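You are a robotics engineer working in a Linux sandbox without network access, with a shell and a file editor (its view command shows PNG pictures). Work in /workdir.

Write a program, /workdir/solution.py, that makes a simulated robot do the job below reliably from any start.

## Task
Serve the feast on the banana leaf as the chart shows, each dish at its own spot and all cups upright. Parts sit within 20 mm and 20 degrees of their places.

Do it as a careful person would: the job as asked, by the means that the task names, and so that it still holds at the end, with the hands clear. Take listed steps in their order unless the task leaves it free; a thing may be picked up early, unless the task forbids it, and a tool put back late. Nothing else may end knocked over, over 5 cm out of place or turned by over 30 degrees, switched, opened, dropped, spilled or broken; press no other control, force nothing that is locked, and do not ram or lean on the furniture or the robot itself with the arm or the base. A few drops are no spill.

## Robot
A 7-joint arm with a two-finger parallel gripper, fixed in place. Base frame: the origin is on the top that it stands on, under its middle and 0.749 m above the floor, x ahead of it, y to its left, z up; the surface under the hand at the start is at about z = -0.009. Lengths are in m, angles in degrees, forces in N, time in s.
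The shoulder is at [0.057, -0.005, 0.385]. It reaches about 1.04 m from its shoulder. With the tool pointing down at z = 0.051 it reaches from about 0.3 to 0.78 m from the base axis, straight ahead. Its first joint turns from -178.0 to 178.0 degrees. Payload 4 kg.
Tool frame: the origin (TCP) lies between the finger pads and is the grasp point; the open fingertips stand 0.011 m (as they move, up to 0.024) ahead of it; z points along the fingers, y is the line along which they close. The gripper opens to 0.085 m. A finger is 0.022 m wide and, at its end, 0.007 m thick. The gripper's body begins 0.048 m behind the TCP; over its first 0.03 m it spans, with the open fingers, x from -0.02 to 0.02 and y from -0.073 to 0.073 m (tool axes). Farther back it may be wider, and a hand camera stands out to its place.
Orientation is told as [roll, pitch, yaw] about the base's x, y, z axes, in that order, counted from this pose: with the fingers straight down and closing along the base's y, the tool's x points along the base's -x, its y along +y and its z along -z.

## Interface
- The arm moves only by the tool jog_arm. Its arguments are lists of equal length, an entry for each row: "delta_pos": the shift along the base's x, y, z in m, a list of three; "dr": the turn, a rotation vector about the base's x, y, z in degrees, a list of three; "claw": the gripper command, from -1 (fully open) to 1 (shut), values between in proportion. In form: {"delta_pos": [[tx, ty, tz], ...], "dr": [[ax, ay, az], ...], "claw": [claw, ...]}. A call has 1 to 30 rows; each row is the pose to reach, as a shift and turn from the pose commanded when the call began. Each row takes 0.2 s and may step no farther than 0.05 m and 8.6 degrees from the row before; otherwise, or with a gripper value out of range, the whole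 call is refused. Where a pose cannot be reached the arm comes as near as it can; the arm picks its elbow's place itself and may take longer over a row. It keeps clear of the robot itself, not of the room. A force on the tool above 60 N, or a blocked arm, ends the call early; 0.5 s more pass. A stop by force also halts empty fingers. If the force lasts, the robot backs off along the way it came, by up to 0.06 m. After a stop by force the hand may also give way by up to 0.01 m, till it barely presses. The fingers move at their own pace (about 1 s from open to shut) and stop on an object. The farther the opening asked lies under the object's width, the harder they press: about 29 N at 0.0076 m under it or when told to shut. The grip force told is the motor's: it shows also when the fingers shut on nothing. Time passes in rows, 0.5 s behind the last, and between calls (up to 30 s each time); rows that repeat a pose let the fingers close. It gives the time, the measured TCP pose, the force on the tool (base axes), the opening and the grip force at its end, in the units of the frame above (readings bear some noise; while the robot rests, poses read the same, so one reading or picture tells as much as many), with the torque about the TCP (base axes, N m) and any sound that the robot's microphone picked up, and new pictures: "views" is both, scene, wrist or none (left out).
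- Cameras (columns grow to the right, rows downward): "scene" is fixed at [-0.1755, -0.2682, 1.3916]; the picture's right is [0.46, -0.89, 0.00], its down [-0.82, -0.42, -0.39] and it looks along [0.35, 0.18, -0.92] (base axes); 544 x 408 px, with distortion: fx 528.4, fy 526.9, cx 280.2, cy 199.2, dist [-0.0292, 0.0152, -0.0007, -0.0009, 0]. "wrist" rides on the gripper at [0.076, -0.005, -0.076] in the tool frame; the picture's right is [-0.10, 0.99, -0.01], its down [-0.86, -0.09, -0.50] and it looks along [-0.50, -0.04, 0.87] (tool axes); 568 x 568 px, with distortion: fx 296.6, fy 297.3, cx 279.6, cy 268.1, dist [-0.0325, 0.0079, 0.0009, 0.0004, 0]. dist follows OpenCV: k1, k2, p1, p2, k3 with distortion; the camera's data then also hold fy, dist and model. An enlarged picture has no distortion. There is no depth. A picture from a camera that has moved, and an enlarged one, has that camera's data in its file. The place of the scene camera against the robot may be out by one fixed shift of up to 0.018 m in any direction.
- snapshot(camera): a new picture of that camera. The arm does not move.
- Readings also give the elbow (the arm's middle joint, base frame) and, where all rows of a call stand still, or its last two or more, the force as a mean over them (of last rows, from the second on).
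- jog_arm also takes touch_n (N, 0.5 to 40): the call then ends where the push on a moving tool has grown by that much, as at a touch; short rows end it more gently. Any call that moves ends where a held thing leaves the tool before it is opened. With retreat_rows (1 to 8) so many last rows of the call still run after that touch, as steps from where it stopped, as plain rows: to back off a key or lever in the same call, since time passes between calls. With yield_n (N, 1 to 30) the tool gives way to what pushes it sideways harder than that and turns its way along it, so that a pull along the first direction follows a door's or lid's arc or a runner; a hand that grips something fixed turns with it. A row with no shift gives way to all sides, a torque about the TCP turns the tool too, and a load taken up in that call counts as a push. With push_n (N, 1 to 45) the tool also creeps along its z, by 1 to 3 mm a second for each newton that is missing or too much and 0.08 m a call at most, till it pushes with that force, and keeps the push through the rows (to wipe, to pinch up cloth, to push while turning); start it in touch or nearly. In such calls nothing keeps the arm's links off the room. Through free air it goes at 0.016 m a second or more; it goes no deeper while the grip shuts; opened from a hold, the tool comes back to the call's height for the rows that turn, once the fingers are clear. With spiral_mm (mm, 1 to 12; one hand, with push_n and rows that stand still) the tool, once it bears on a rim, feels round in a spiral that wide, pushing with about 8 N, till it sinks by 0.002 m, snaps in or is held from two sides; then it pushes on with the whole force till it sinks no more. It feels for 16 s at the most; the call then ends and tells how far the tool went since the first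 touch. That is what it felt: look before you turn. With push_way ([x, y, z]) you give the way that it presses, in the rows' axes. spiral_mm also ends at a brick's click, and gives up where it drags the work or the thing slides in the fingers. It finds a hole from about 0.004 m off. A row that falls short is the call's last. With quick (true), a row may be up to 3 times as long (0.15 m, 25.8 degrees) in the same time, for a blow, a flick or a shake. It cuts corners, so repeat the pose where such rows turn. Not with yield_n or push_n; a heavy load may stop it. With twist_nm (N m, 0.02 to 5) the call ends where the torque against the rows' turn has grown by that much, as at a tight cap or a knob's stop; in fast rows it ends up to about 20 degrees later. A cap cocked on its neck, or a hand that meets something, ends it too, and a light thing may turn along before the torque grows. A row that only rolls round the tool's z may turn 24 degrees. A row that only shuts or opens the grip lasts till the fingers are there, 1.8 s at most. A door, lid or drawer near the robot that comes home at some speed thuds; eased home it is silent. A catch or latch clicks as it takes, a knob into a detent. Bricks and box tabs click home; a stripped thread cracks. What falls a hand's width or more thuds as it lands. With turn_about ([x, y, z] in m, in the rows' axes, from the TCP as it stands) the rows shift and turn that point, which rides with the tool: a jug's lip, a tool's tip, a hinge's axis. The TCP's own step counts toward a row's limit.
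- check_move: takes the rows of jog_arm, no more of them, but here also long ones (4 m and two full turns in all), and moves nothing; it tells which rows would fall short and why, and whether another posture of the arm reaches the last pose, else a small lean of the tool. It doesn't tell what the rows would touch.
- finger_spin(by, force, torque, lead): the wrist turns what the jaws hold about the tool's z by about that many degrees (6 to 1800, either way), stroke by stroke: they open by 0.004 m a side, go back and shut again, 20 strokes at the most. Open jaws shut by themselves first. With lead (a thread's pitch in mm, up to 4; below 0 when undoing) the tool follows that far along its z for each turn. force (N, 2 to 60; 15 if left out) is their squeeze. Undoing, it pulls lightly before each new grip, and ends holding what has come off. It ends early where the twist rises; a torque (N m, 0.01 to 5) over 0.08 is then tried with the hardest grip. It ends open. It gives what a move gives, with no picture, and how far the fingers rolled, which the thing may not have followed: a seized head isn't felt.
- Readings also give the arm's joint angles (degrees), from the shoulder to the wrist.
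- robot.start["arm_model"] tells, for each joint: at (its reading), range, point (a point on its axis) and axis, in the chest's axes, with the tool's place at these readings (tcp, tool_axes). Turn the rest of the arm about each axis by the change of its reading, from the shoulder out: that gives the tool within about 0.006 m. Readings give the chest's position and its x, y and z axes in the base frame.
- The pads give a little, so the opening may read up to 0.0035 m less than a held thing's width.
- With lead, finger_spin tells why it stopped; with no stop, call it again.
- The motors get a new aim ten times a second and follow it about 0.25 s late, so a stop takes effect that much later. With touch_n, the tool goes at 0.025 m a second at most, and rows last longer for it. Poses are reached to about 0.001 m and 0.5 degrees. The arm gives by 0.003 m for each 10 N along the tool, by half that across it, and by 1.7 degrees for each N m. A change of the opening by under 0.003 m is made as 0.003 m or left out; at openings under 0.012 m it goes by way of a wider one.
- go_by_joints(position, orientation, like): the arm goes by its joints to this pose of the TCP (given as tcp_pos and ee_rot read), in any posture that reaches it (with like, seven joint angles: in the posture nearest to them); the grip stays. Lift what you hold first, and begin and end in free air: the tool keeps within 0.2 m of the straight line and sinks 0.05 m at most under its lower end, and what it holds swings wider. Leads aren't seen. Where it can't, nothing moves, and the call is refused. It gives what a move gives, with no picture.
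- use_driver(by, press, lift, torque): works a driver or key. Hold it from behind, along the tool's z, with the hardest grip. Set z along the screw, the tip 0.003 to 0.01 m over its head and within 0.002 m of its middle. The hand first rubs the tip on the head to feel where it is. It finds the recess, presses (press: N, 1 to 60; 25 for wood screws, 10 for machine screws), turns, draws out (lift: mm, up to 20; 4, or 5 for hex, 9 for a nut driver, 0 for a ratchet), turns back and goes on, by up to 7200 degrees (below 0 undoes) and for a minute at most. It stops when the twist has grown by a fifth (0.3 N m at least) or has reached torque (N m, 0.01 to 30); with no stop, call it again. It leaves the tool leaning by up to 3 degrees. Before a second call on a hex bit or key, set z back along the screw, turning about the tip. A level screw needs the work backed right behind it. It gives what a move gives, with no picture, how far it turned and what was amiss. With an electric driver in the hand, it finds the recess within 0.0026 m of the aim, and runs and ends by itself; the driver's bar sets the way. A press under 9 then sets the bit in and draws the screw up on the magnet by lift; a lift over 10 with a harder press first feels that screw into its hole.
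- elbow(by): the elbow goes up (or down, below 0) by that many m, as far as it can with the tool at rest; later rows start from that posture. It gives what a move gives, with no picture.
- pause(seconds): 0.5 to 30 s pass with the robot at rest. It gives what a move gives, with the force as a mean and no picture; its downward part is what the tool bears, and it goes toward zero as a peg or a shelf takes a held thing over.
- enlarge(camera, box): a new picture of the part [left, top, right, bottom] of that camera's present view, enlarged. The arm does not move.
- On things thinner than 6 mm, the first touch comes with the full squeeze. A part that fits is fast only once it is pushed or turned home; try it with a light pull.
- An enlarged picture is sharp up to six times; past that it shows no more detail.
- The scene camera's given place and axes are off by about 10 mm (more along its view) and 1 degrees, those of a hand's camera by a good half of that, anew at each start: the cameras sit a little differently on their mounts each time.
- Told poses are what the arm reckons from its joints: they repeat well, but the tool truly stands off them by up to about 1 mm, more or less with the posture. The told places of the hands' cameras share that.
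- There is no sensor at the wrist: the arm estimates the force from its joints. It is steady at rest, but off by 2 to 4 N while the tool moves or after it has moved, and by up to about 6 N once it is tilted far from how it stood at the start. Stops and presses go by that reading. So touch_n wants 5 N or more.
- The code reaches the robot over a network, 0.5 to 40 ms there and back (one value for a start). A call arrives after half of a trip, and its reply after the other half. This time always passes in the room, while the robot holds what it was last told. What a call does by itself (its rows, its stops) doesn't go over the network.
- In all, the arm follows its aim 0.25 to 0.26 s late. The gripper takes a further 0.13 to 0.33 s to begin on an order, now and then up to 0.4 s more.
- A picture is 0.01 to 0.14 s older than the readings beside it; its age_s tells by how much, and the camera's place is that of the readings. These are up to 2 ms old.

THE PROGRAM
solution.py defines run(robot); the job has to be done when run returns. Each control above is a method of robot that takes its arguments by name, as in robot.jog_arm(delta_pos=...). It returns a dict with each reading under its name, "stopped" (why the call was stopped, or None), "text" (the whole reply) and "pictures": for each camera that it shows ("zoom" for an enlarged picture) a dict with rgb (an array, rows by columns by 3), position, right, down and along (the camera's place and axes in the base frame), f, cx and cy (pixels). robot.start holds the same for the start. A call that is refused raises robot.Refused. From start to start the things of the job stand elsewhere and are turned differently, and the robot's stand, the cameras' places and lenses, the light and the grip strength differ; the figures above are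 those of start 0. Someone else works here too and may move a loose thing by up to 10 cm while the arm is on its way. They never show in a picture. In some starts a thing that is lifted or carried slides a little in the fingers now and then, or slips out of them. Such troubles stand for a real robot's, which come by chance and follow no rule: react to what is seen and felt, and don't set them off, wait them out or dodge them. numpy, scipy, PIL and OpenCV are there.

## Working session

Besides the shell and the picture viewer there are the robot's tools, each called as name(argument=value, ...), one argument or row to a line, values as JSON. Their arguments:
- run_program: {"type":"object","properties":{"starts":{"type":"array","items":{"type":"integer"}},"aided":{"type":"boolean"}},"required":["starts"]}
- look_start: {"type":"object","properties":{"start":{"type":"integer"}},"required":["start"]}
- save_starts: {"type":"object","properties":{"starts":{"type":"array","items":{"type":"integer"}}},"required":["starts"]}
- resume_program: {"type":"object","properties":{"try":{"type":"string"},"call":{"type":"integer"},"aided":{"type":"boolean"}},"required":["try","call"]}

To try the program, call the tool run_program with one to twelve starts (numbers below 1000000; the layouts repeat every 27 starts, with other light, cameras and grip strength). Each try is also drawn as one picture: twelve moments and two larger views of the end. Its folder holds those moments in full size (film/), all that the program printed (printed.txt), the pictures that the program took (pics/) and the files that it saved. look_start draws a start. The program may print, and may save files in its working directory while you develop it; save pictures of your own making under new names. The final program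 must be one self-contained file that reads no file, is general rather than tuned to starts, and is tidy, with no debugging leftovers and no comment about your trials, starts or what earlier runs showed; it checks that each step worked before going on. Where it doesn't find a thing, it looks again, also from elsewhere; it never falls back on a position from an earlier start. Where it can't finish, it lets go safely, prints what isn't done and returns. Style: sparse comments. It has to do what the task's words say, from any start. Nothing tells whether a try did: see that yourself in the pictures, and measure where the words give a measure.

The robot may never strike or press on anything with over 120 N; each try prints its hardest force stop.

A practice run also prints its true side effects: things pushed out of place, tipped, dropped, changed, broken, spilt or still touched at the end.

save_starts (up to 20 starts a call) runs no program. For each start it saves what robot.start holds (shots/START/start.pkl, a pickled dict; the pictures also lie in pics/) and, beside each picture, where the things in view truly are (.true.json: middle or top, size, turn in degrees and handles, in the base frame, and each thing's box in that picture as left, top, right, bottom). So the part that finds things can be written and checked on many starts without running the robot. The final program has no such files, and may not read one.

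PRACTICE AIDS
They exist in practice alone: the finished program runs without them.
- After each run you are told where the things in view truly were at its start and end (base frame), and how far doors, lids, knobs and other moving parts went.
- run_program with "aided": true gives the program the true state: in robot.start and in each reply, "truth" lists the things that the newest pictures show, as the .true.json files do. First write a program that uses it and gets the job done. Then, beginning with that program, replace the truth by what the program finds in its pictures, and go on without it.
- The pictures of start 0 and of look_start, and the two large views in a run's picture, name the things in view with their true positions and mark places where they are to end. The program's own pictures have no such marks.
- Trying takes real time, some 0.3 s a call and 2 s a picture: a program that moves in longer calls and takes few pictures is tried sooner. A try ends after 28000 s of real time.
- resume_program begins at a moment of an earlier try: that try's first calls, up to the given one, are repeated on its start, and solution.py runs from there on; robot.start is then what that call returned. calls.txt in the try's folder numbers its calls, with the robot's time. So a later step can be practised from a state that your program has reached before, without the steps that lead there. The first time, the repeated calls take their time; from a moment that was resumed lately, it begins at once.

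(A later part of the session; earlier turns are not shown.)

```bash
cd /workdir && cat src/40_dishes.py
```

```text
# ---------------------------------------------------------------- the dishes

# Form and size in mm, for a leaf of usual length.
SHAPES = {'cup': ('cup', 50.4, 50.4, 29.8), 'small cup': ('cup', 36.6, 36.6, 23.9),
          'tumbler': ('cup', 46.6, 46.6, 55.8), 'mound': ('dome', 55.8, 55.8, 36.7),
          'pappadam': ('ball', 57.7, 57.7, 19.0), 'fritter': ('ball', 39.7, 39.7, 27.9),
          'chunk': ('cube', 19.8, 19.8, 17.9), 'banana': ('spindle', 79.2, 26.8, 26.6)}

# Name, shape, and the tones of the icon and of the food, against white paper.
MENU = [('thoran', 'cup', (0.03, 0.02, -0.1), (-0.06, -0.07, -0.17)),
        ('curd', 'cup', (0.1, 0.1, 0.11), (0.05, 0.06, 0.06)),
        ('beet', 'cup', (-0.06, -0.96, -0.44), (-0.05, -0.86, -0.34)),
        ('avial', 'cup', (0.0, -0.1, -0.99), (-0.14, -0.22, -0.86)),
        ('beans', 'cup', (-1.12, -0.79, -1.11), (-1.07, -0.73, -1.14)),
        ('pumpkin', 'cup', (-0.07, -0.59, -1.23), (-0.18, -0.71, -1.15)),
        ('ginger', 'small cup', (-0.93, -1.1, -1.09), (-0.81, -1.01, -1.04)),
        ('mango', 'small cup', (-0.15, -1.03, -1.06), (-0.25, -1.1, -1.19)),
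        ('lime', 'small cup', (-0.08, -0.21, -1.18), (-0.13, -0.31, -1.11)),
        ('jaggery payasam', 'tumbler', (-0.65, -0.99, -1.19), (-0.49, -0.83, -1.08)),
        ('milk payasam', 'tumbler', (0.0, -0.03, -0.06), (-0.07, -0.15, -0.18)),
        ('rice', 'mound', (-0.05, -0.11, -0.16), (-0.02, -0.11, -0.14)),
        ('rice', 'mound', (-0.05, -0.11, -0.16), (-0.02, -0.11, -0.14)),
        ('pappadam', 'pappadam', (-0.02, -0.15, -0.63), (-0.05, -0.19, -0.61)),
        ('fritter', 'fritter', (-0.79, -1.09, -1.21), (-0.7, -1.04, -1.19)),
        ('chunk', 'chunk', (-0.1, -0.34, -0.78), (-0.08, -0.28, -0.65)),
        ('chunk', 'chunk', (-0.1, -0.34, -0.78), (-0.08, -0.28, -0.65)),
        ('banana', 'banana', (0.02, -0.08, -1.07), (-0.12, -0.23, -1.02))]


class Shape:
    """A convex body round its middle, as points on its surface."""

    def __init__(self, form, size):
        self.form, self.half = form, np.array(size) / 2
        self.radius, self.width = self.half[0], 2 * self.half[1]
        self.is_cup = form == 'cup'
        self.is_soft = form in ('dome', 'ball', 'spindle')
        self.period = {'cube': np.pi / 2, 'spindle': 2 * np.pi}.get(form, 0)
        ring = heading(np.arange(36) * np.pi / 18)
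        sphere = np.vstack([np.cos(a) * ring + np.sin(a) * Z for a in np.linspace(-1.5, 1.5, 15)])
        self.rim = None
        if form == 'cup':
            points = np.vstack([ring + Z, 0.96 * ring - Z])
            self.rim = ring * (self.radius - 0.0011) + self.half * Z
        elif form == 'dome':
            points = np.maximum(sphere * (1, 1, 1.35) - 0.35 * Z, -1)
        elif form == 'cube':
            points = np.sign(sphere.round(6)) * 0.75 + 0.25 * sphere
            self.rim = (points * (0.96, 0.96, 0) + 0.92 * Z) * self.half
        elif form == 'spindle':
            x = sphere[:, 2:]
            points = sphere[:, ::-1] * (1 - 0.12 * x * (Y + Z)) + (0.6 * x ** 2 - 0.2) * Y
        else:
            points = sphere
        self.points = points * self.half
        self.footprint = np.sqrt(cv2.contourArea(cv2.convexHull(self.points[:, :2].astype(np.float32))) / np.pi)

    def distance(self, frame, points):
        x, y, z = np.moveaxis(abs((points - pos(frame)) @ rot(frame)), -1, 0)
        length, width, height = self.half
        if self.form == 'cube':
            return outside(x - length, y - width, z - height)
        return outside(np.hypot(np.maximum(x - length + width, 0), y) - width, z - height)

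    def under(self, axes):
        """How far the body reaches down from its middle."""
        return -(axes[..., 2, :] @ self.points.T).min(-1)

    def postures(self, lying):
        if lying:
            return about(Z, np.arange(12) * np.pi / 12) @ about(Y, np.pi / 2)
        return about(Z, np.arange(0, np.clip(self.period, 0.1, np.pi) - 0.01, np.pi / 8))

    def plain(self, lying):
        """The points that give the plainest edge: steel walls mirror what they stand on."""
        return self.points if lying or self.rim is None else self.rim

    def outline(self, frame, view, count=36):
        """Points of the body along its plain edge in the view, with their normals in the picture."""
        body = self.plain(is_lying(frame))
        return round_hull(view.project(apply(frame, body)), count, body)


def is_lying(frame):
    return frame[2, 2] < 0.6


def spin_spread(shape, frame):
    return 0.5 if shape.period or is_lying(frame) else 1e-6


def doubled(normals):
    x, y = normals.T
    return np.c_[x * x - y * y, 2 * x * y]


def tone_gap(a, b):
    """Difference in colour, with little weight on brightness."""
    gap = np.subtract(a, b)
    return norm(gap - 0.8 * gap.mean(-1, keepdims=True))


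def edge_profiles(shape, frame, views, offsets, bands=(0,)):
    """Edge strength across the outline, and how the outline moves as the body shifts and turns."""
    strengths, slopes = [], []
    for view in views:
        body, normals = shape.outline(frame, view)
        points = apply(frame, body)
        pixels = view.project(points)
        slope = np.stack([dot(view.project(points + 1e-4 * axis) - pixels, normals) for axis in np.eye(3)], -1)
        across = normals * norm(slope)[:, None] / 1e-4
        edges = np.mean([lookup(view.edges, pixels[:, None] + across[:, None] * (offsets + band)[:, None])
                         for band in bands], 0)
        seen = view.sees(points)
        strengths.append(dot(edges, doubled(normals)[:, None])[seen] * len(bands) ** 0.6)
        slopes.append(np.c_[unit(slope), np.cross(points - pos(frame), unit(slope))][seen])
    return np.vstack(strengths), np.vstack(slopes)


def fit_body(shape, guess, views, spread, axes=np.eye(3)):
    """The pose whose outline lies on edges in the views, and how well it does.

    The spread says how far the guess may be out: shifts along the axes, then turns about them.
    """
    def frame_at(x):
        change = basis @ x
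        return pose(pos(guess) + change[:3], turn(change[3:]) @ rot(guess))

    basis = np.kron(np.eye(2), axes) * spread
    bands = (-0.0011, 0.0011) if shape.is_cup and not is_lying(guess) else (0,)
    offsets = np.linspace(-0.012, 0.012, 61)
    strength, slope = edge_profiles(shape, guess, views, offsets, bands)
    if len(slope) < 10:
        return guess, 0.0
    grid = np.array(list(product(*(np.linspace(-1, 1, 9) * min(2, 0.008 / s) for s in spread[:3]))))
    cells = np.clip(np.searchsorted(offsets, slope @ basis[:, :3] @ grid.T), 0, len(offsets) - 1)
    merit = np.take_along_axis(cv2.blur(strength, (5, 1)), cells, 1).mean(0)
    if merit.max() < 0.1:
        return guess, 0.0
    x = np.r_[grid[np.argmax(merit - 0.005 * dot(grid, grid))], 0, 0, 0]
    for reach in (0.005, 0.004, 0.003, 0.002, 0.0015, 0.0015):
        offsets = np.linspace(-1.5, 1.5, 31) * reach
        strength, slope = edge_profiles(shape, frame_at(x), views, offsets, bands)
        if len(slope) < 10:
            return guess, 0.0
        strength = strength * np.exp(-0.5 * (offsets / reach) ** 2)
        found, slope, step = offsets[strength.argmax(1)], slope @ basis, np.zeros(6)
        for _ in range(3):
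            weight = 30 / len(slope) * np.clip(strength.max(1), 0, 0.7) / (0.001 ** 2 + (found - slope @ step) ** 2)
            step = np.linalg.solve(slope.T * weight @ slope + np.eye(6), slope.T @ (weight * found) - x)
        x += step
    strength, _ = edge_profiles(shape, frame_at(x), views, np.linspace(-0.0012, 0.0012, 7))
    return frame_at(x), np.minimum(strength.max(1) / 0.7, 1).sum() / max(len(strength), 18) - 0.015 * x @ x


@dataclass(eq=False)
class Sighting:
    shape: Shape
    frame: np.ndarray
    merit: float
    tone: np.ndarray


@dataclass(eq=False)
class Dish:
    name: str
    shape: Shape
    tone: tuple
    goal: np.ndarray
    frame: np.ndarray = None
    lost: bool = True
    parked: bool = False
    tries: int = 0
    searches: int = 0

    def colour_gap(self, tone):
        """How far the tone is from this food's, allowing for glare and for a vivid camera."""
        change = np.linspace(0, 0.6, 13)[:, None]
        glaring = np.log(np.exp(self.tone) + change)
        vivid = np.multiply(self.tone, 1 + 0.6 * change)
        return np.min(tone_gap(np.stack([glaring, vivid]), tone) + 0.2 * change.T)

    def likeness(self, sighting):
        if sighting.shape is not self.shape:
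            return 0.0
        colour = 0.1 if is_lying(sighting.frame) else self.colour_gap(sighting.tone)
        return sighting.merit - 0.5 * colour - 2 * colour ** 2

    def is_served(self, distance=0.008, angle=np.radians(11)):
        if self.lost or self.frame[2, 2] < np.cos(angle) or norm((pos(self.frame) - pos(self.goal))[:2]) > distance:
            return False
        period = self.shape.period
        spin = bearing(self.frame[:3, 0]) - bearing(self.goal[:3, 0])
        return not period or abs((spin + period / 2) % period - period / 2) < angle


def lay_out(icons, room):
    """The dishes, each with the place on the leaf that its icon has on the chart."""
    shapes = {key: Shape(form, np.multiply(size, room.scale / 1000)) for key, (form, *size) in SHAPES.items()}
    misfit = np.array([[tone_gap(icon.tone, tone) + 2 * abs(np.log(drawn / shapes[key].footprint))
                        + abs(np.log(icon.slimness * shapes[key].half[1] / shapes[key].half[0]))
                        for icon in icons for drawn in [(icon.radius - 0.0014) * room.scale]]
                       for _, key, tone, _ in MENU])
    rows, columns = linear_sum_assignment(misfit)
    if len(rows) < len(MENU) or misfit[rows, columns].max() > 0.7:
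        raise Trouble('the chart could not be read')
    note('chart misfit', misfit[rows, columns].max())  # DEV
    return [Dish(name, shapes[key], tone,
                 room.leaf @ pose(pos(icons[k].frame) * room.scale + shapes[key].half * Z, rot(icons[k].frame)))
            for (name, key, _, tone), k in zip(MENU, columns)]


def spacing(a, b):
    """The gap between two bodies as seen from above; below zero where they overlap."""
    beside = at_height(b.frame, pos(a.frame)[2])
    return min(a.shape.distance(a.frame, apply(beside, np.vstack([b.shape.points[::5], 0 * Z]))).min(),
               b.shape.distance(beside, pos(a.frame)))


class Finder:
    """Finds and follows the dishes that rest on the leaf, the board or the table."""

    def __init__(self, room, white, dishes):
        self.room, self.white, self.dishes = room, white, dishes

    def resting(self, shape, place, axes):
        """The poses in which the body may rest here; at the board's edge it may lean."""
        room = self.room
        beyond = room.off_board(place)
        if not -0.007 < beyond < shape.radius + 0.007:
            return [at_height(pose(place, axes), room.ground(place) + shape.under(axes))]
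        outward = unit(room.off_board(place + 0.001 * np.eye(3)) - beyond)
        leans = about(np.cross(Z, outward), np.radians(np.arange(28))) @ axes
        points = shape.points @ leans.swapaxes(1, 2)
        heights = [(-points[..., 2] - BOARD_THICK * (beyond + points @ outward > slack)).max(1)
                   for slack in (0, -0.007, 0.007)]
        return [at_height(pose(place, leans[each.argmin()]), room.level - LEAF_THICK + each.min())
                for each in heights]

    def best_views(self, views, point):
        sights = np.array([view.eye for view in views]) - point
        worth = unit(sights)[:, 2] ** 2 / norm(sights) * (unit(sights)[:, 2] > 0.5)
        ranked = [k for k in np.argsort(-worth)[:9] if worth[k] and views[k].sees(point[None])[0]
                  and not self.room.hides(views[k].eye, point[None])[0]]
        return [views[k] for k in ranked[:5]]

    def tone_of(self, shape, frame, views):
        tones = []
        for view in views:
            body = shape.outline(frame, view)[0]
            inner = body.mean(0) + np.linspace(0.2, 0.75, 5)[:, None, None] * (body - body.mean(0))
            tone, seen = view.sample(apply(frame, inner))
            if seen.mean() > 0.2:
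                tones.append(np.median(tone[seen], 0) - self.white)
        return np.median(tones, 0) if tones else np.array([-3, 0, 3])

    def examine(self, shape, guess, views, spread, axes=np.eye(3)):
        frame, merit = fit_body(shape, guess, views, spread, axes)
        return Sighting(shape, frame, merit, self.tone_of(shape, frame, views))

    def examine_resting(self, shape, guess, views):
        height, tilt = (0.002, 0.08) if 0.6 < guess[2, 2] < 0.99 else (0.0012, 0.04)
        return self.examine(shape, guess, views, np.array([0.02, 0.02, height, tilt, tilt, spin_spread(shape, guess)]))

    def settled(self, shape, frame):
        """The pose set square on the ground, if it is nearly so."""
        flat = at_height(pose(pos(frame), about(Z, bearing(frame[:3, 0]))), self.room.ground(pos(frame)) + shape.half[2])
        distance, angle = gap_between(frame, flat)
        return flat if distance < 0.003 and angle < 0.1 else frame

    def hints(self, view, shapes, lying):
        """Places in one view where the edges look like one of the shapes from above."""
        room = self.room
        height = view.eye[2] - room.level - 0.02
        reach = height + 0.05
        sheet = Sheet(pose(view.eye - height * Z), (-reach,) * 2, (reach,) * 2, max(height / 230, 0.001))
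        tone, seen = view.sample(sheet.points)
        edges = cv2.GaussianBlur(edge_field(tone) * seen[..., None], (0, 0), 1.0)
        tone = cv2.blur(tone, (7, 7)) - self.white
        for shape in shapes:
            body, postures = shape.plain(lying), shape.postures(lying)
            zoom = height / (height + 0.02 - shape.half[2] - body[:, 2].mean())
            size = int(norm(shape.half) * zoom / sheet.step) + 2
            padded, merits = np.pad(edges, ((size, size), (size, size), (0, 0))), []
            for axes in postures:
                flat = (body @ axes.T)[:, :2] * zoom / sheet.step
                cells, normals = round_hull(flat, 48, flat)
                kernel = np.zeros((2 * size + 1, 2 * size + 1, 2), np.float32)
                np.add.at(kernel, tuple((cells.T[::-1] + size).round().astype(int)), doubled(normals) / 48)
                merits.append(cv2.matchTemplate(padded, kernel, cv2.TM_CCORR))
            merit = np.max(merits, 0)
            peaks = (merit == cv2.dilate(merit, disc(8))) & (merit > 0.14) & seen
            places = view.eye + (sheet.points[peaks] - view.eye) / zoom
            frames = pose(places, postures[np.argmax([each[peaks] for each in merits], 0)])
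            free = ((room.off_board(places) < 0.25) & (room.clearance(places) > 0.7 * shape.half[1])
                    & ~room.hides(view.eye, places))
            yield from (Sighting(shape, *row) for row in zip(frames[free], merit[peaks][free], tone[peaks][free]))

    def search(self, wanted, views, lying):
        """Bodies that may be the wanted dishes, best first."""
        known = [dish for dish in self.dishes if not dish.lost]
        taken = list(known)
        shapes = dict.fromkeys(dish.shape for dish in wanted)
        hints = [hint for view in views for hint in self.hints(view, shapes, lying)]
        sightings, tried = [], []
        for hint in sorted(hints, key=lambda hint: -hint.merit):
            shape, place = hint.shape, pos(hint.frame)
            if not lying and min(dish.colour_gap(hint.tone) for dish in wanted if dish.shape is shape) > 0.3:
                continue
            earlier = [norm(pos(other.frame) - place) for other in tried if other.shape is shape]
            if len(earlier) > 40 or min(earlier, default=1) < 0.005 or any(spacing(t, hint) < -0.008 for t in taken):
                continue
            tried.append(hint)
            if chosen := self.best_views(views, place):
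                ways = about(Z, np.array([0, np.pi] if shape.form == 'spindle' else [0]))
                best = max((self.examine_resting(shape, guess, chosen) for way in ways
                            for guess in self.resting(shape, place, rot(hint.frame) @ way)),
                           key=lambda sighting: sighting.merit)
                if min(self.room.clearance(apply(best.frame, shape.points)).min(),
                       *(spacing(dish, best) for dish in known), 0) < -0.006:
                    continue
                sightings.append(best)
                if len(chosen) > 2 and max(dish.likeness(best) for dish in wanted) > 0.87:
                    taken.append(best)
        return sorted(sightings, key=lambda sighting: -sighting.merit)

    def identify(self, wanted, views, least=0.6, lying=False):
        """Give each wanted dish the body that is most like it; return those that got one."""
        groups = []
        for sighting in self.search(wanted, views, lying) if wanted else ():
            group = next((group for group in groups if spacing(group[0], sighting) < -0.005), [])
            groups += [] if group else [group]
            group.append(sighting)
        if not groups:
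            return []
        best = [[max(group, key=dish.likeness) for group in groups] for dish in wanted]
        gain = np.array([[dish.likeness(sighting) - least for sighting in row] for dish, row in zip(wanted, best)])
        for dish, row, sightings in zip(wanted, gain, best):
            if dish.frame is not None:
                moved = norm([pos(sighting.frame) - pos(dish.frame) for sighting in sightings])
                row -= 0.2 * moved + (not dish.lost) * (0.12 + (moved > 0.13))
        found = []
        for i, j in zip(*linear_sum_assignment(np.maximum(gain, 0), maximize=True)):
            if gain[i, j] > 0:
                note('found', wanted[i].name, pos(best[i][j].frame), round(best[i][j].merit, 2), round(gain[i, j], 2), lying)  # DEV
                wanted[i].frame, wanted[i].lost = self.settled(wanted[i].shape, best[i][j].frame), False
                found.append(wanted[i])
        return found

    def in_sight(self, dish, view, steep):
        sight = unit(view.eye - pos(dish.frame))
        if sight[2] < steep or (sight @ dish.frame[:3, 2] < steep - 0.08 and not is_lying(dish.frame)):
            return False
        points = apply(dish.frame, dish.shape.outline(dish.frame, view, 16)[0])
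        free = view.sees(points) & ~self.room.hides(view.eye, points)
        ray = points + np.linspace(0.01, 0.08, 8)[:, None, None] * sight
        for other in self.dishes:
            if other is not dish and not other.lost:
                free &= other.shape.distance(other.frame, ray).min(0) > 0
        return free.mean() > 0.74

    def confirm(self, dish, view):
        """Tell whether the dish still stands where it stood, and mend its place a little."""
        spread = np.array([0.01, 0.01, 1e-6, 1e-6, 1e-6, spin_spread(dish.shape, dish.frame)])
        sighting = self.examine(dish.shape, dish.frame, [view], spread)
        moved = norm(pos(sighting.frame) - pos(dish.frame))
        if dish.likeness(sighting) < 0.5 or moved > 0.004: note('check', dish.name, round(sighting.merit, 2), round(dish.likeness(sighting), 2), round(moved, 4), (view.eye - pos(dish.frame)).round(2))  # DEV
        if moved > 0.007 or dish.likeness(sighting) < (0.25 if is_lying(dish.frame) else 0.4):
            return False
        sight = view.eye - pos(dish.frame)
        if sighting.merit > 0.7 and unit(sight)[2] > 0.8 and norm(sight) < 0.33:
            dish.frame = sighting.frame
        return True

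    def update(self, view, focus=None):
        """Check the dishes against a new view: those that have moved count as lost."""
        shown = [dish for dish in self.dishes
                 if not dish.lost and self.in_sight(dish, view, 0.5 if dish is focus else 0.72)]
        for dish in shown:
            dish.lost = not self.confirm(dish, view)
        near = [dish for dish in self.dishes if (dish.lost or dish not in shown) and dish is not focus
                and dish.frame is not None and norm((pos(dish.frame) - view.eye)[:2]) < view.eye[2] + 0.1]
        for dish in self.identify(near, [view]):
            dish.lost = True
```

```bash
cd /workdir && cat src/65_plan.py src/99_dev.py; cat tmp/x5.py
```

```text
# ---------------------------------------------------------------- planning a dish's way

TILTS = np.radians((0, 15, -15, 30, -30, 45, -45, -55, -65, 70, 90, -90, 110, -110, 125, -125))
PICK_PLAY, PLACE_PLAY = 0.012, 0.007


def hold_on(shape, tilts):
    """The tool's poses against a carrier: a frame that looks down through the middle of the dish."""
    waist = shape.half[2] * (0.65 if shape.form == 'dome' else 1)
    slope = np.clip(abs(tilts), 1e-6, 1)
    depth = waist - 0.0035
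    inset = np.clip((depth - 0.005 * np.cos(slope)) / np.sin(slope), 0.004, 0.011)
    bite = np.minimum((depth - inset * np.sin(slope)) / np.cos(slope), 0.01)
    contact = np.c_[np.sign(tilts) * (0.011 - inset), 0 * bite, tip_ahead(shape.width) - bite]
    return pose((shape.half[2] - waist) * Z, about(Y, -tilts)) @ pose(-contact)


def dish_gap(frames, points, bodies):
    """How near the points that ride with each frame come to the bodies."""
    placed = apply(frames.astype(np.float32), points.astype(np.float32))
    gaps = np.ones(placed.shape[:-1], np.float32)
    low = placed[..., 2] < max((pos(frame)[2] + shape.half[2] for shape, frame in bodies), default=0) + 0.02
    near = placed[low]
    for shape, frame in bodies if len(near) else ():
        if norm(pos(frame) - np.clip(pos(frame), near.min(0), near.max(0))) < shape.radius + 0.03:
            gaps[low] = np.minimum(gaps[low], shape.distance(frame.astype(np.float32), near))
    return gaps.min(-1)


class Station:
    """The grips by which the hand can come to a dish in a given pose, and leave with it."""

    def __init__(self, pilot, shape, frame, play):
        self.shape, self.frame = shape, frame
        self.opening = min(shape.width + play * (1 + is_lying(frame)), FULL_OPEN)
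        self.hand = hand_points(self.opening, 0.005)
        self.hull = hand_points(self.opening, 0.012)
        self.load = shape.points[::1 if shape.is_cup else 5] @ DOWN
        step = np.pi if is_lying(frame) else min(shape.period, np.pi) or np.pi / 12
        self.spin, self.tilt = np.array(list(product(np.arange(0, 6.28, step), TILTS))).T
        self.carrier = frame @ pose(0 * Z, about(Z, self.spin) @ DOWN)
        self.hold = hold_on(shape, self.tilt)
        self.tool = self.carrier @ self.hold
        slope = np.arccos(np.clip(-self.tool[:, 2, 2], -1, 1))
        self.cost = np.where(slope < (1.15 if shape.is_cup else 0.9), 0.5 * slope + 1.2 * slope ** 2, np.inf)
        self.up = np.tile(Z, (len(slope), 1))
        self.rise = pilot.room.level + TALLEST + 0.02 - apply(self.tool, self.hull)[..., 2].min(1)
        self.mind_room(pilot)
        self.mind_arm(pilot)

    @property
    def usable(self):
        return np.flatnonzero(np.isfinite(self.cost))

    def hover(self, k):
        return shifted(self.tool[k], self.up[k] * self.rise[k, None])

    def lane(self, k):
        """Poses of the tool and of the carrier on the way up."""
        lift = np.array([0, 0.12, 0.28, 0.5, 0.75, 1])[:, None] * (self.up[k] * self.rise[k, None])[:, None]
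        return shifted(self.tool[k, None], lift), shifted(self.carrier[k, None], lift)

    def mind_room(self, pilot):
        """Choose how steeply each grip leaves: from under the robot's plate it has to back out."""
        k = self.usable
        lean = self.tool[k, :3, 2] / self.tool[k, 2:3, 2] - Z
        slants, costs = np.array([0, 1, 2]), []
        for slant in slants:
            self.up[k] = Z + slant * lean
            tools, carriers = self.lane(k)
            gap = np.minimum(pilot.fixed_gap(apply(tools, self.hull)).min((1, 2)),
                             body_clearance(apply(carriers[:, 1:], self.load)).min((1, 2)))
            costs.append(tightness(gap, 0.016, 0.003) + 0.2 * slant)
        self.up[k] = Z + slants[np.argmin(costs, 0), None] * lean
        ground = pilot.room.ground_clearance(apply(self.tool[k], self.hand)) + 0.05 * np.minimum(self.hand[:, 2], 0)
        self.cost[k] += np.min(costs, 0) + tightness(ground.min(1), 0.0025, 0.001)

    def mind_arm(self, pilot):
        self.cost[~within_reach(self.tool)] = np.inf
        k = self.usable
        if len(k):
            postures, real = pilot.arm.kinematics.postures(self.hover(k))
            effort = np.full(real.shape, np.inf)
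            ways = self.lane(k)[0][np.nonzero(real)[0]][:, [5, 3, 0]]
            effort[real] = pilot.arm.kinematics.rehearse(postures[real], ways, pilot.room)[0]
            self.cost[k] += effort.min(1)

    def gaps(self, bodies, k):
        """How near the hand comes to the bodies with these grips, or the dish on a slanting way."""
        gaps = dish_gap(self.tool[k], self.hand, bodies)
        slanting = norm(self.up[k, :2]) > 0.01
        if slanting.any():
            tools, carriers = self.lane(k[slanting])
            load = dish_gap(carriers, self.load, bodies)
            gaps[slanting] = np.minimum(dish_gap(tools, self.hand, bodies),
                                        load + np.maximum(0, 0.006 - load[:, :1])).min(1)
        return gaps

    def costs(self, bodies):
        costs, k = self.cost.copy(), self.usable
        costs[k] += narrowness(self.gaps(bodies, k))
        return costs


def narrowness(gaps):
    return tightness(gaps, 0.006, 0.001) + 0.1 * tightness(gaps, 0.02, 0)


class Spots:
    """The stations at the dishes' places on the leaf, and how served dishes hinder them."""

    def __init__(self, pilot, dishes):
        self.dishes = dishes
        self.stations = {dish: Station(pilot, dish.shape, dish.goal, PLACE_PLAY) for dish in dishes}
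        self.costs = [np.array([station.costs([(other.shape, other.goal)] * (other is not dish)) for other in dishes])
                      for dish, station in self.stations.items()]

    def hardship(self, served):
        """The cost of the hardest spot, if the dishes other than these follow in the best order."""
        present = np.ones(len(self.dishes), bool)
        left = {k for k, dish in enumerate(self.dishes) if dish not in served}
        worst = 0.0
        while left:
            cost, last = min((self.costs[k][present].max(0).min(), k) for k in left)
            worst = max(worst, cost)
            left.remove(last)
            present[last] = False
        return worst


@dataclass
class Route:
    """One way to take a dish from one station to another: a grip at each, and the way between."""
    source: Station
    take: int
    target: Station
    give: int
    way: np.ndarray


def pairings(source, target, bodies):
    """Pairs of grips that hold the dish alike, with their costs: good ones first, but varied."""
    costs = source.costs(bodies)[:, None] + target.costs(bodies)
    costs += 0.08 * abs(to_polar(source.carrier)[:, 5:] - to_polar(target.carrier)[:, 5])
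    costs[source.tilt[:, None] != target.tilt] = np.inf
    if source.shape.form == 'spindle':
        costs[source.spin[:, None] != target.spin] = np.inf
    rank, pairs = costs.copy(), []
    while len(pairs) < 60 and np.isfinite(rank).any():
        i, j = np.unravel_index(rank.argmin(), rank.shape)
        pairs.append((i, j, costs[i, j]))
        rank[i] += 0.15
        rank[:, j] += 0.15
        rank[i, j] = np.inf
    return pairs


def carry(pilot, source, i, target, j, bodies):
    """The best way for the loaded hand from over one station to over the other, and its cost."""
    best = np.inf, None
    for height in (0.02, 0.05, 0.075, 0.13):
        if best[0] < 5 * height:
            break
        first, last = (shifted(end.carrier[k], end.up[k] * (pilot.room.level + height - pos(end.frame)[2]
                                                            + end.shape.under(rot(end.frame))))
                       for end, k in ((source, i), (target, j)))
        direct = joined(first[None], arc(first, last, 0.022))
        bows = np.array([0, 0.15, -0.15, 0.35, -0.35])
        swell = bows[:, None] * np.sin(np.linspace(0, np.pi, len(direct)))
        carriers = shifted(direct, swell[..., None] * np.cross(Z, pos(last) - pos(first)))
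        tools = carriers @ source.hold[i]
        points = np.concatenate([apply(tools, source.hull), apply(carriers, source.load)], -2)
        loose = np.minimum(dish_gap(tools, source.hull, bodies), dish_gap(carriers, source.load, bodies))
        costs = (5 * height + 0.4 * abs(bows) + crowding(pilot.fixed_gap(points).min(-1), 0.025)
                 + tightness(np.minimum(loose, points[..., 2].min(-1) - pilot.room.level).min(1), 0.016, 0.008)
                 + np.where(within_reach(tools).all(1), 0, np.inf))
        best = min(best, (costs.min(), tools[costs.argmin()]), key=lambda option: option[0])
    return best


def set_out(pilot, source, target, bodies):
    """Plan the whole way of a dish and bring the hand over it; give the route, or None."""
    pairs = pairings(source, target, bodies)
    for batch in (pairs[:8], pairs[8:28], pairs[28:]):
        routes, costs, tails = [], [], []
        for i, j, cost in batch:
            effort, way = carry(pilot, source, i, target, j, bodies)
            if np.isfinite(effort):
                routes.append(Route(source, i, target, j, way))
                costs.append(cost + effort)
                tails.append(joined(line(source.hover(i), source.tool[i]), line(source.tool[i], way[0]), way,
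                                    line(way[-1], target.tool[j]), line(target.tool[j], target.hover(j))))
        if routes:
            steps = np.arange(max(map(len, tails)))
            chosen = pilot.travel(source.hover([route.take for route in routes]), np.array(costs),
                                  np.array([tail.take(steps, 0, mode='clip') for tail in tails]), source.opening)
            if chosen is not None:
                note('route', round(costs[chosen], 2), 'best', round(pairs[0][2], 2), 'tilt', round(np.degrees(source.tilt[routes[chosen].take])), 'z', pos(routes[chosen].way)[:, 2].max().round(3), 'gaps', source.gaps(bodies, np.array([routes[chosen].take])), target.gaps(bodies, np.array([routes[chosen].give])))  # DEV
                return routes[chosen]
    return None




_run = run
LIMIT = 800
class Enough(BaseException): pass
def run(robot):
    import pickle, time
    log = [('start', {}, robot.start)]
    class Spy:
        start, Refused = robot.start, robot.Refused
        def __getattr__(self, name):
            def call(**kw):
                if len(log) > LIMIT: raise Enough()
                try:
                    r = getattr(robot, name)(**kw)
                except robot.Refused as e:
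                    log.append((name, kw, {'refused': str(e)})); raise
                log.append((name, kw, r))
                return r
            return call
    import builtins
    out = open('dev.txt', 'w')
    t0 = time.time()
    def note(*a):
        out.write('[%d %.0fs] ' % (len(log) - 1, time.time() - t0) + ' '.join(map(str, a)) + '\n'); out.flush()
    globals()['note'] = note
    def keep(scout, name='first'):
        room = scout.room
        pickle.dump(dict(call=len(log) - 1, cal=scout.arm.calibration.values, white=scout.finder.white, chart=vars(room.chart),
                         room={k: v for k, v in vars(room).items() if k != 'chart'},
                         dishes=[(d.name, d.goal, d.frame, d.lost) for d in scout.dishes]), open(name + '.pkl', 'wb'))
    globals()['keep'] = keep
    np.set_printoptions(precision=4, suppress=True, linewidth=200)
    try:
        _run(Spy())
    except Enough:
        print('DEV call limit')
    finally:
        note('end cpu', time.process_time())
        for _, _, r in log:
            for p in r.get('pictures', {}).values():
                p.pop('rgb', None)
        pickle.dump(log, open('log.pkl', 'wb'))


def run(robot):
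    import pickle, time
    global LIMIT; LIMIT = 10 ** 5
    arm = Arm(robot); room = Room(); room.clearance = lambda p: 1 + 0 * p[..., 0]; pilot = Pilot(arm, room)
    T = {t['name']: t for t in robot.start['truth']}
    pilot.rise()
    ban = 'small banana' in T
    t = T['small banana' if ban else 'rice fritter']; shape = Shape('spindle' if ban else 'ball', (0.075, 0.0255, 0.0253) if ban else t['size']); c = np.array(t['centre']); rng = np.random.default_rng(int(robot.start['pictures']['wrist']['f'] * 1000))
    yaw = bearing(c - PIVOT)
    if ban: y = np.radians(t['yaw']); yaw = y + np.round((yaw - y) / np.pi) * np.pi
    note(t)
    tool = pose(c, about(Z, yaw) @ DOWN) @ hold_on(shape, np.zeros(1))[0]
    pilot.travel(shifted(tool, 0.1 * Z)[None], opening=shape.width + 0.014)
    arm.move(tool, 0.01); up = shifted(tool, 0.026 * Z)
    rd = lambda: (arm.reading['t'], arm.opening * 1000, arm.squeeze, bool(arm.reading['stopped']), arm.reading['ft_force'][2])
    def pause(): arm.reading = robot.pause(seconds=0.5); return rd()
    out = []; cw = shape.width * 1000 - 1; s, span = (4, 4.5) if ban else (0.5, 6)
    for k in range(150):
        arm.grip((cw + 5.5) / 1000)
        if k % 5 == 0: arm.move(tool)
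        arm.grip((cw + rng.uniform(-0.3, 1.2)) / 1000)
        for step in range(1 if ban else 2):
            a = rd(); by = rng.uniform(1.2, 2.5); ask = a[1] - by
            arm.follow(arm.tool[None], ask / 1000)
            R = [rd(), pause(), pause()]
            if any(r[3] for r in R) or np.ptp([r[2] for r in R]) > 3: R += [pause(), pause(), pause()]
            out.append((ask, by, step, cw, a, R))
            if len(R) > 3: break
        w, f = R[-1][1], (R[-1][2] + R[-2][2]) / 2
        cw = min(cw + 0.1, 0.7 * cw + 0.3 * (w + f / s)) if f > 0.3 else min(cw, w + 0.3)
        if k % 10 == 9: pickle.dump(out, open('x.pkl', 'wb'))
        if cw < 17: break
    pickle.dump(out, open('x.pkl', 'wb'))
```

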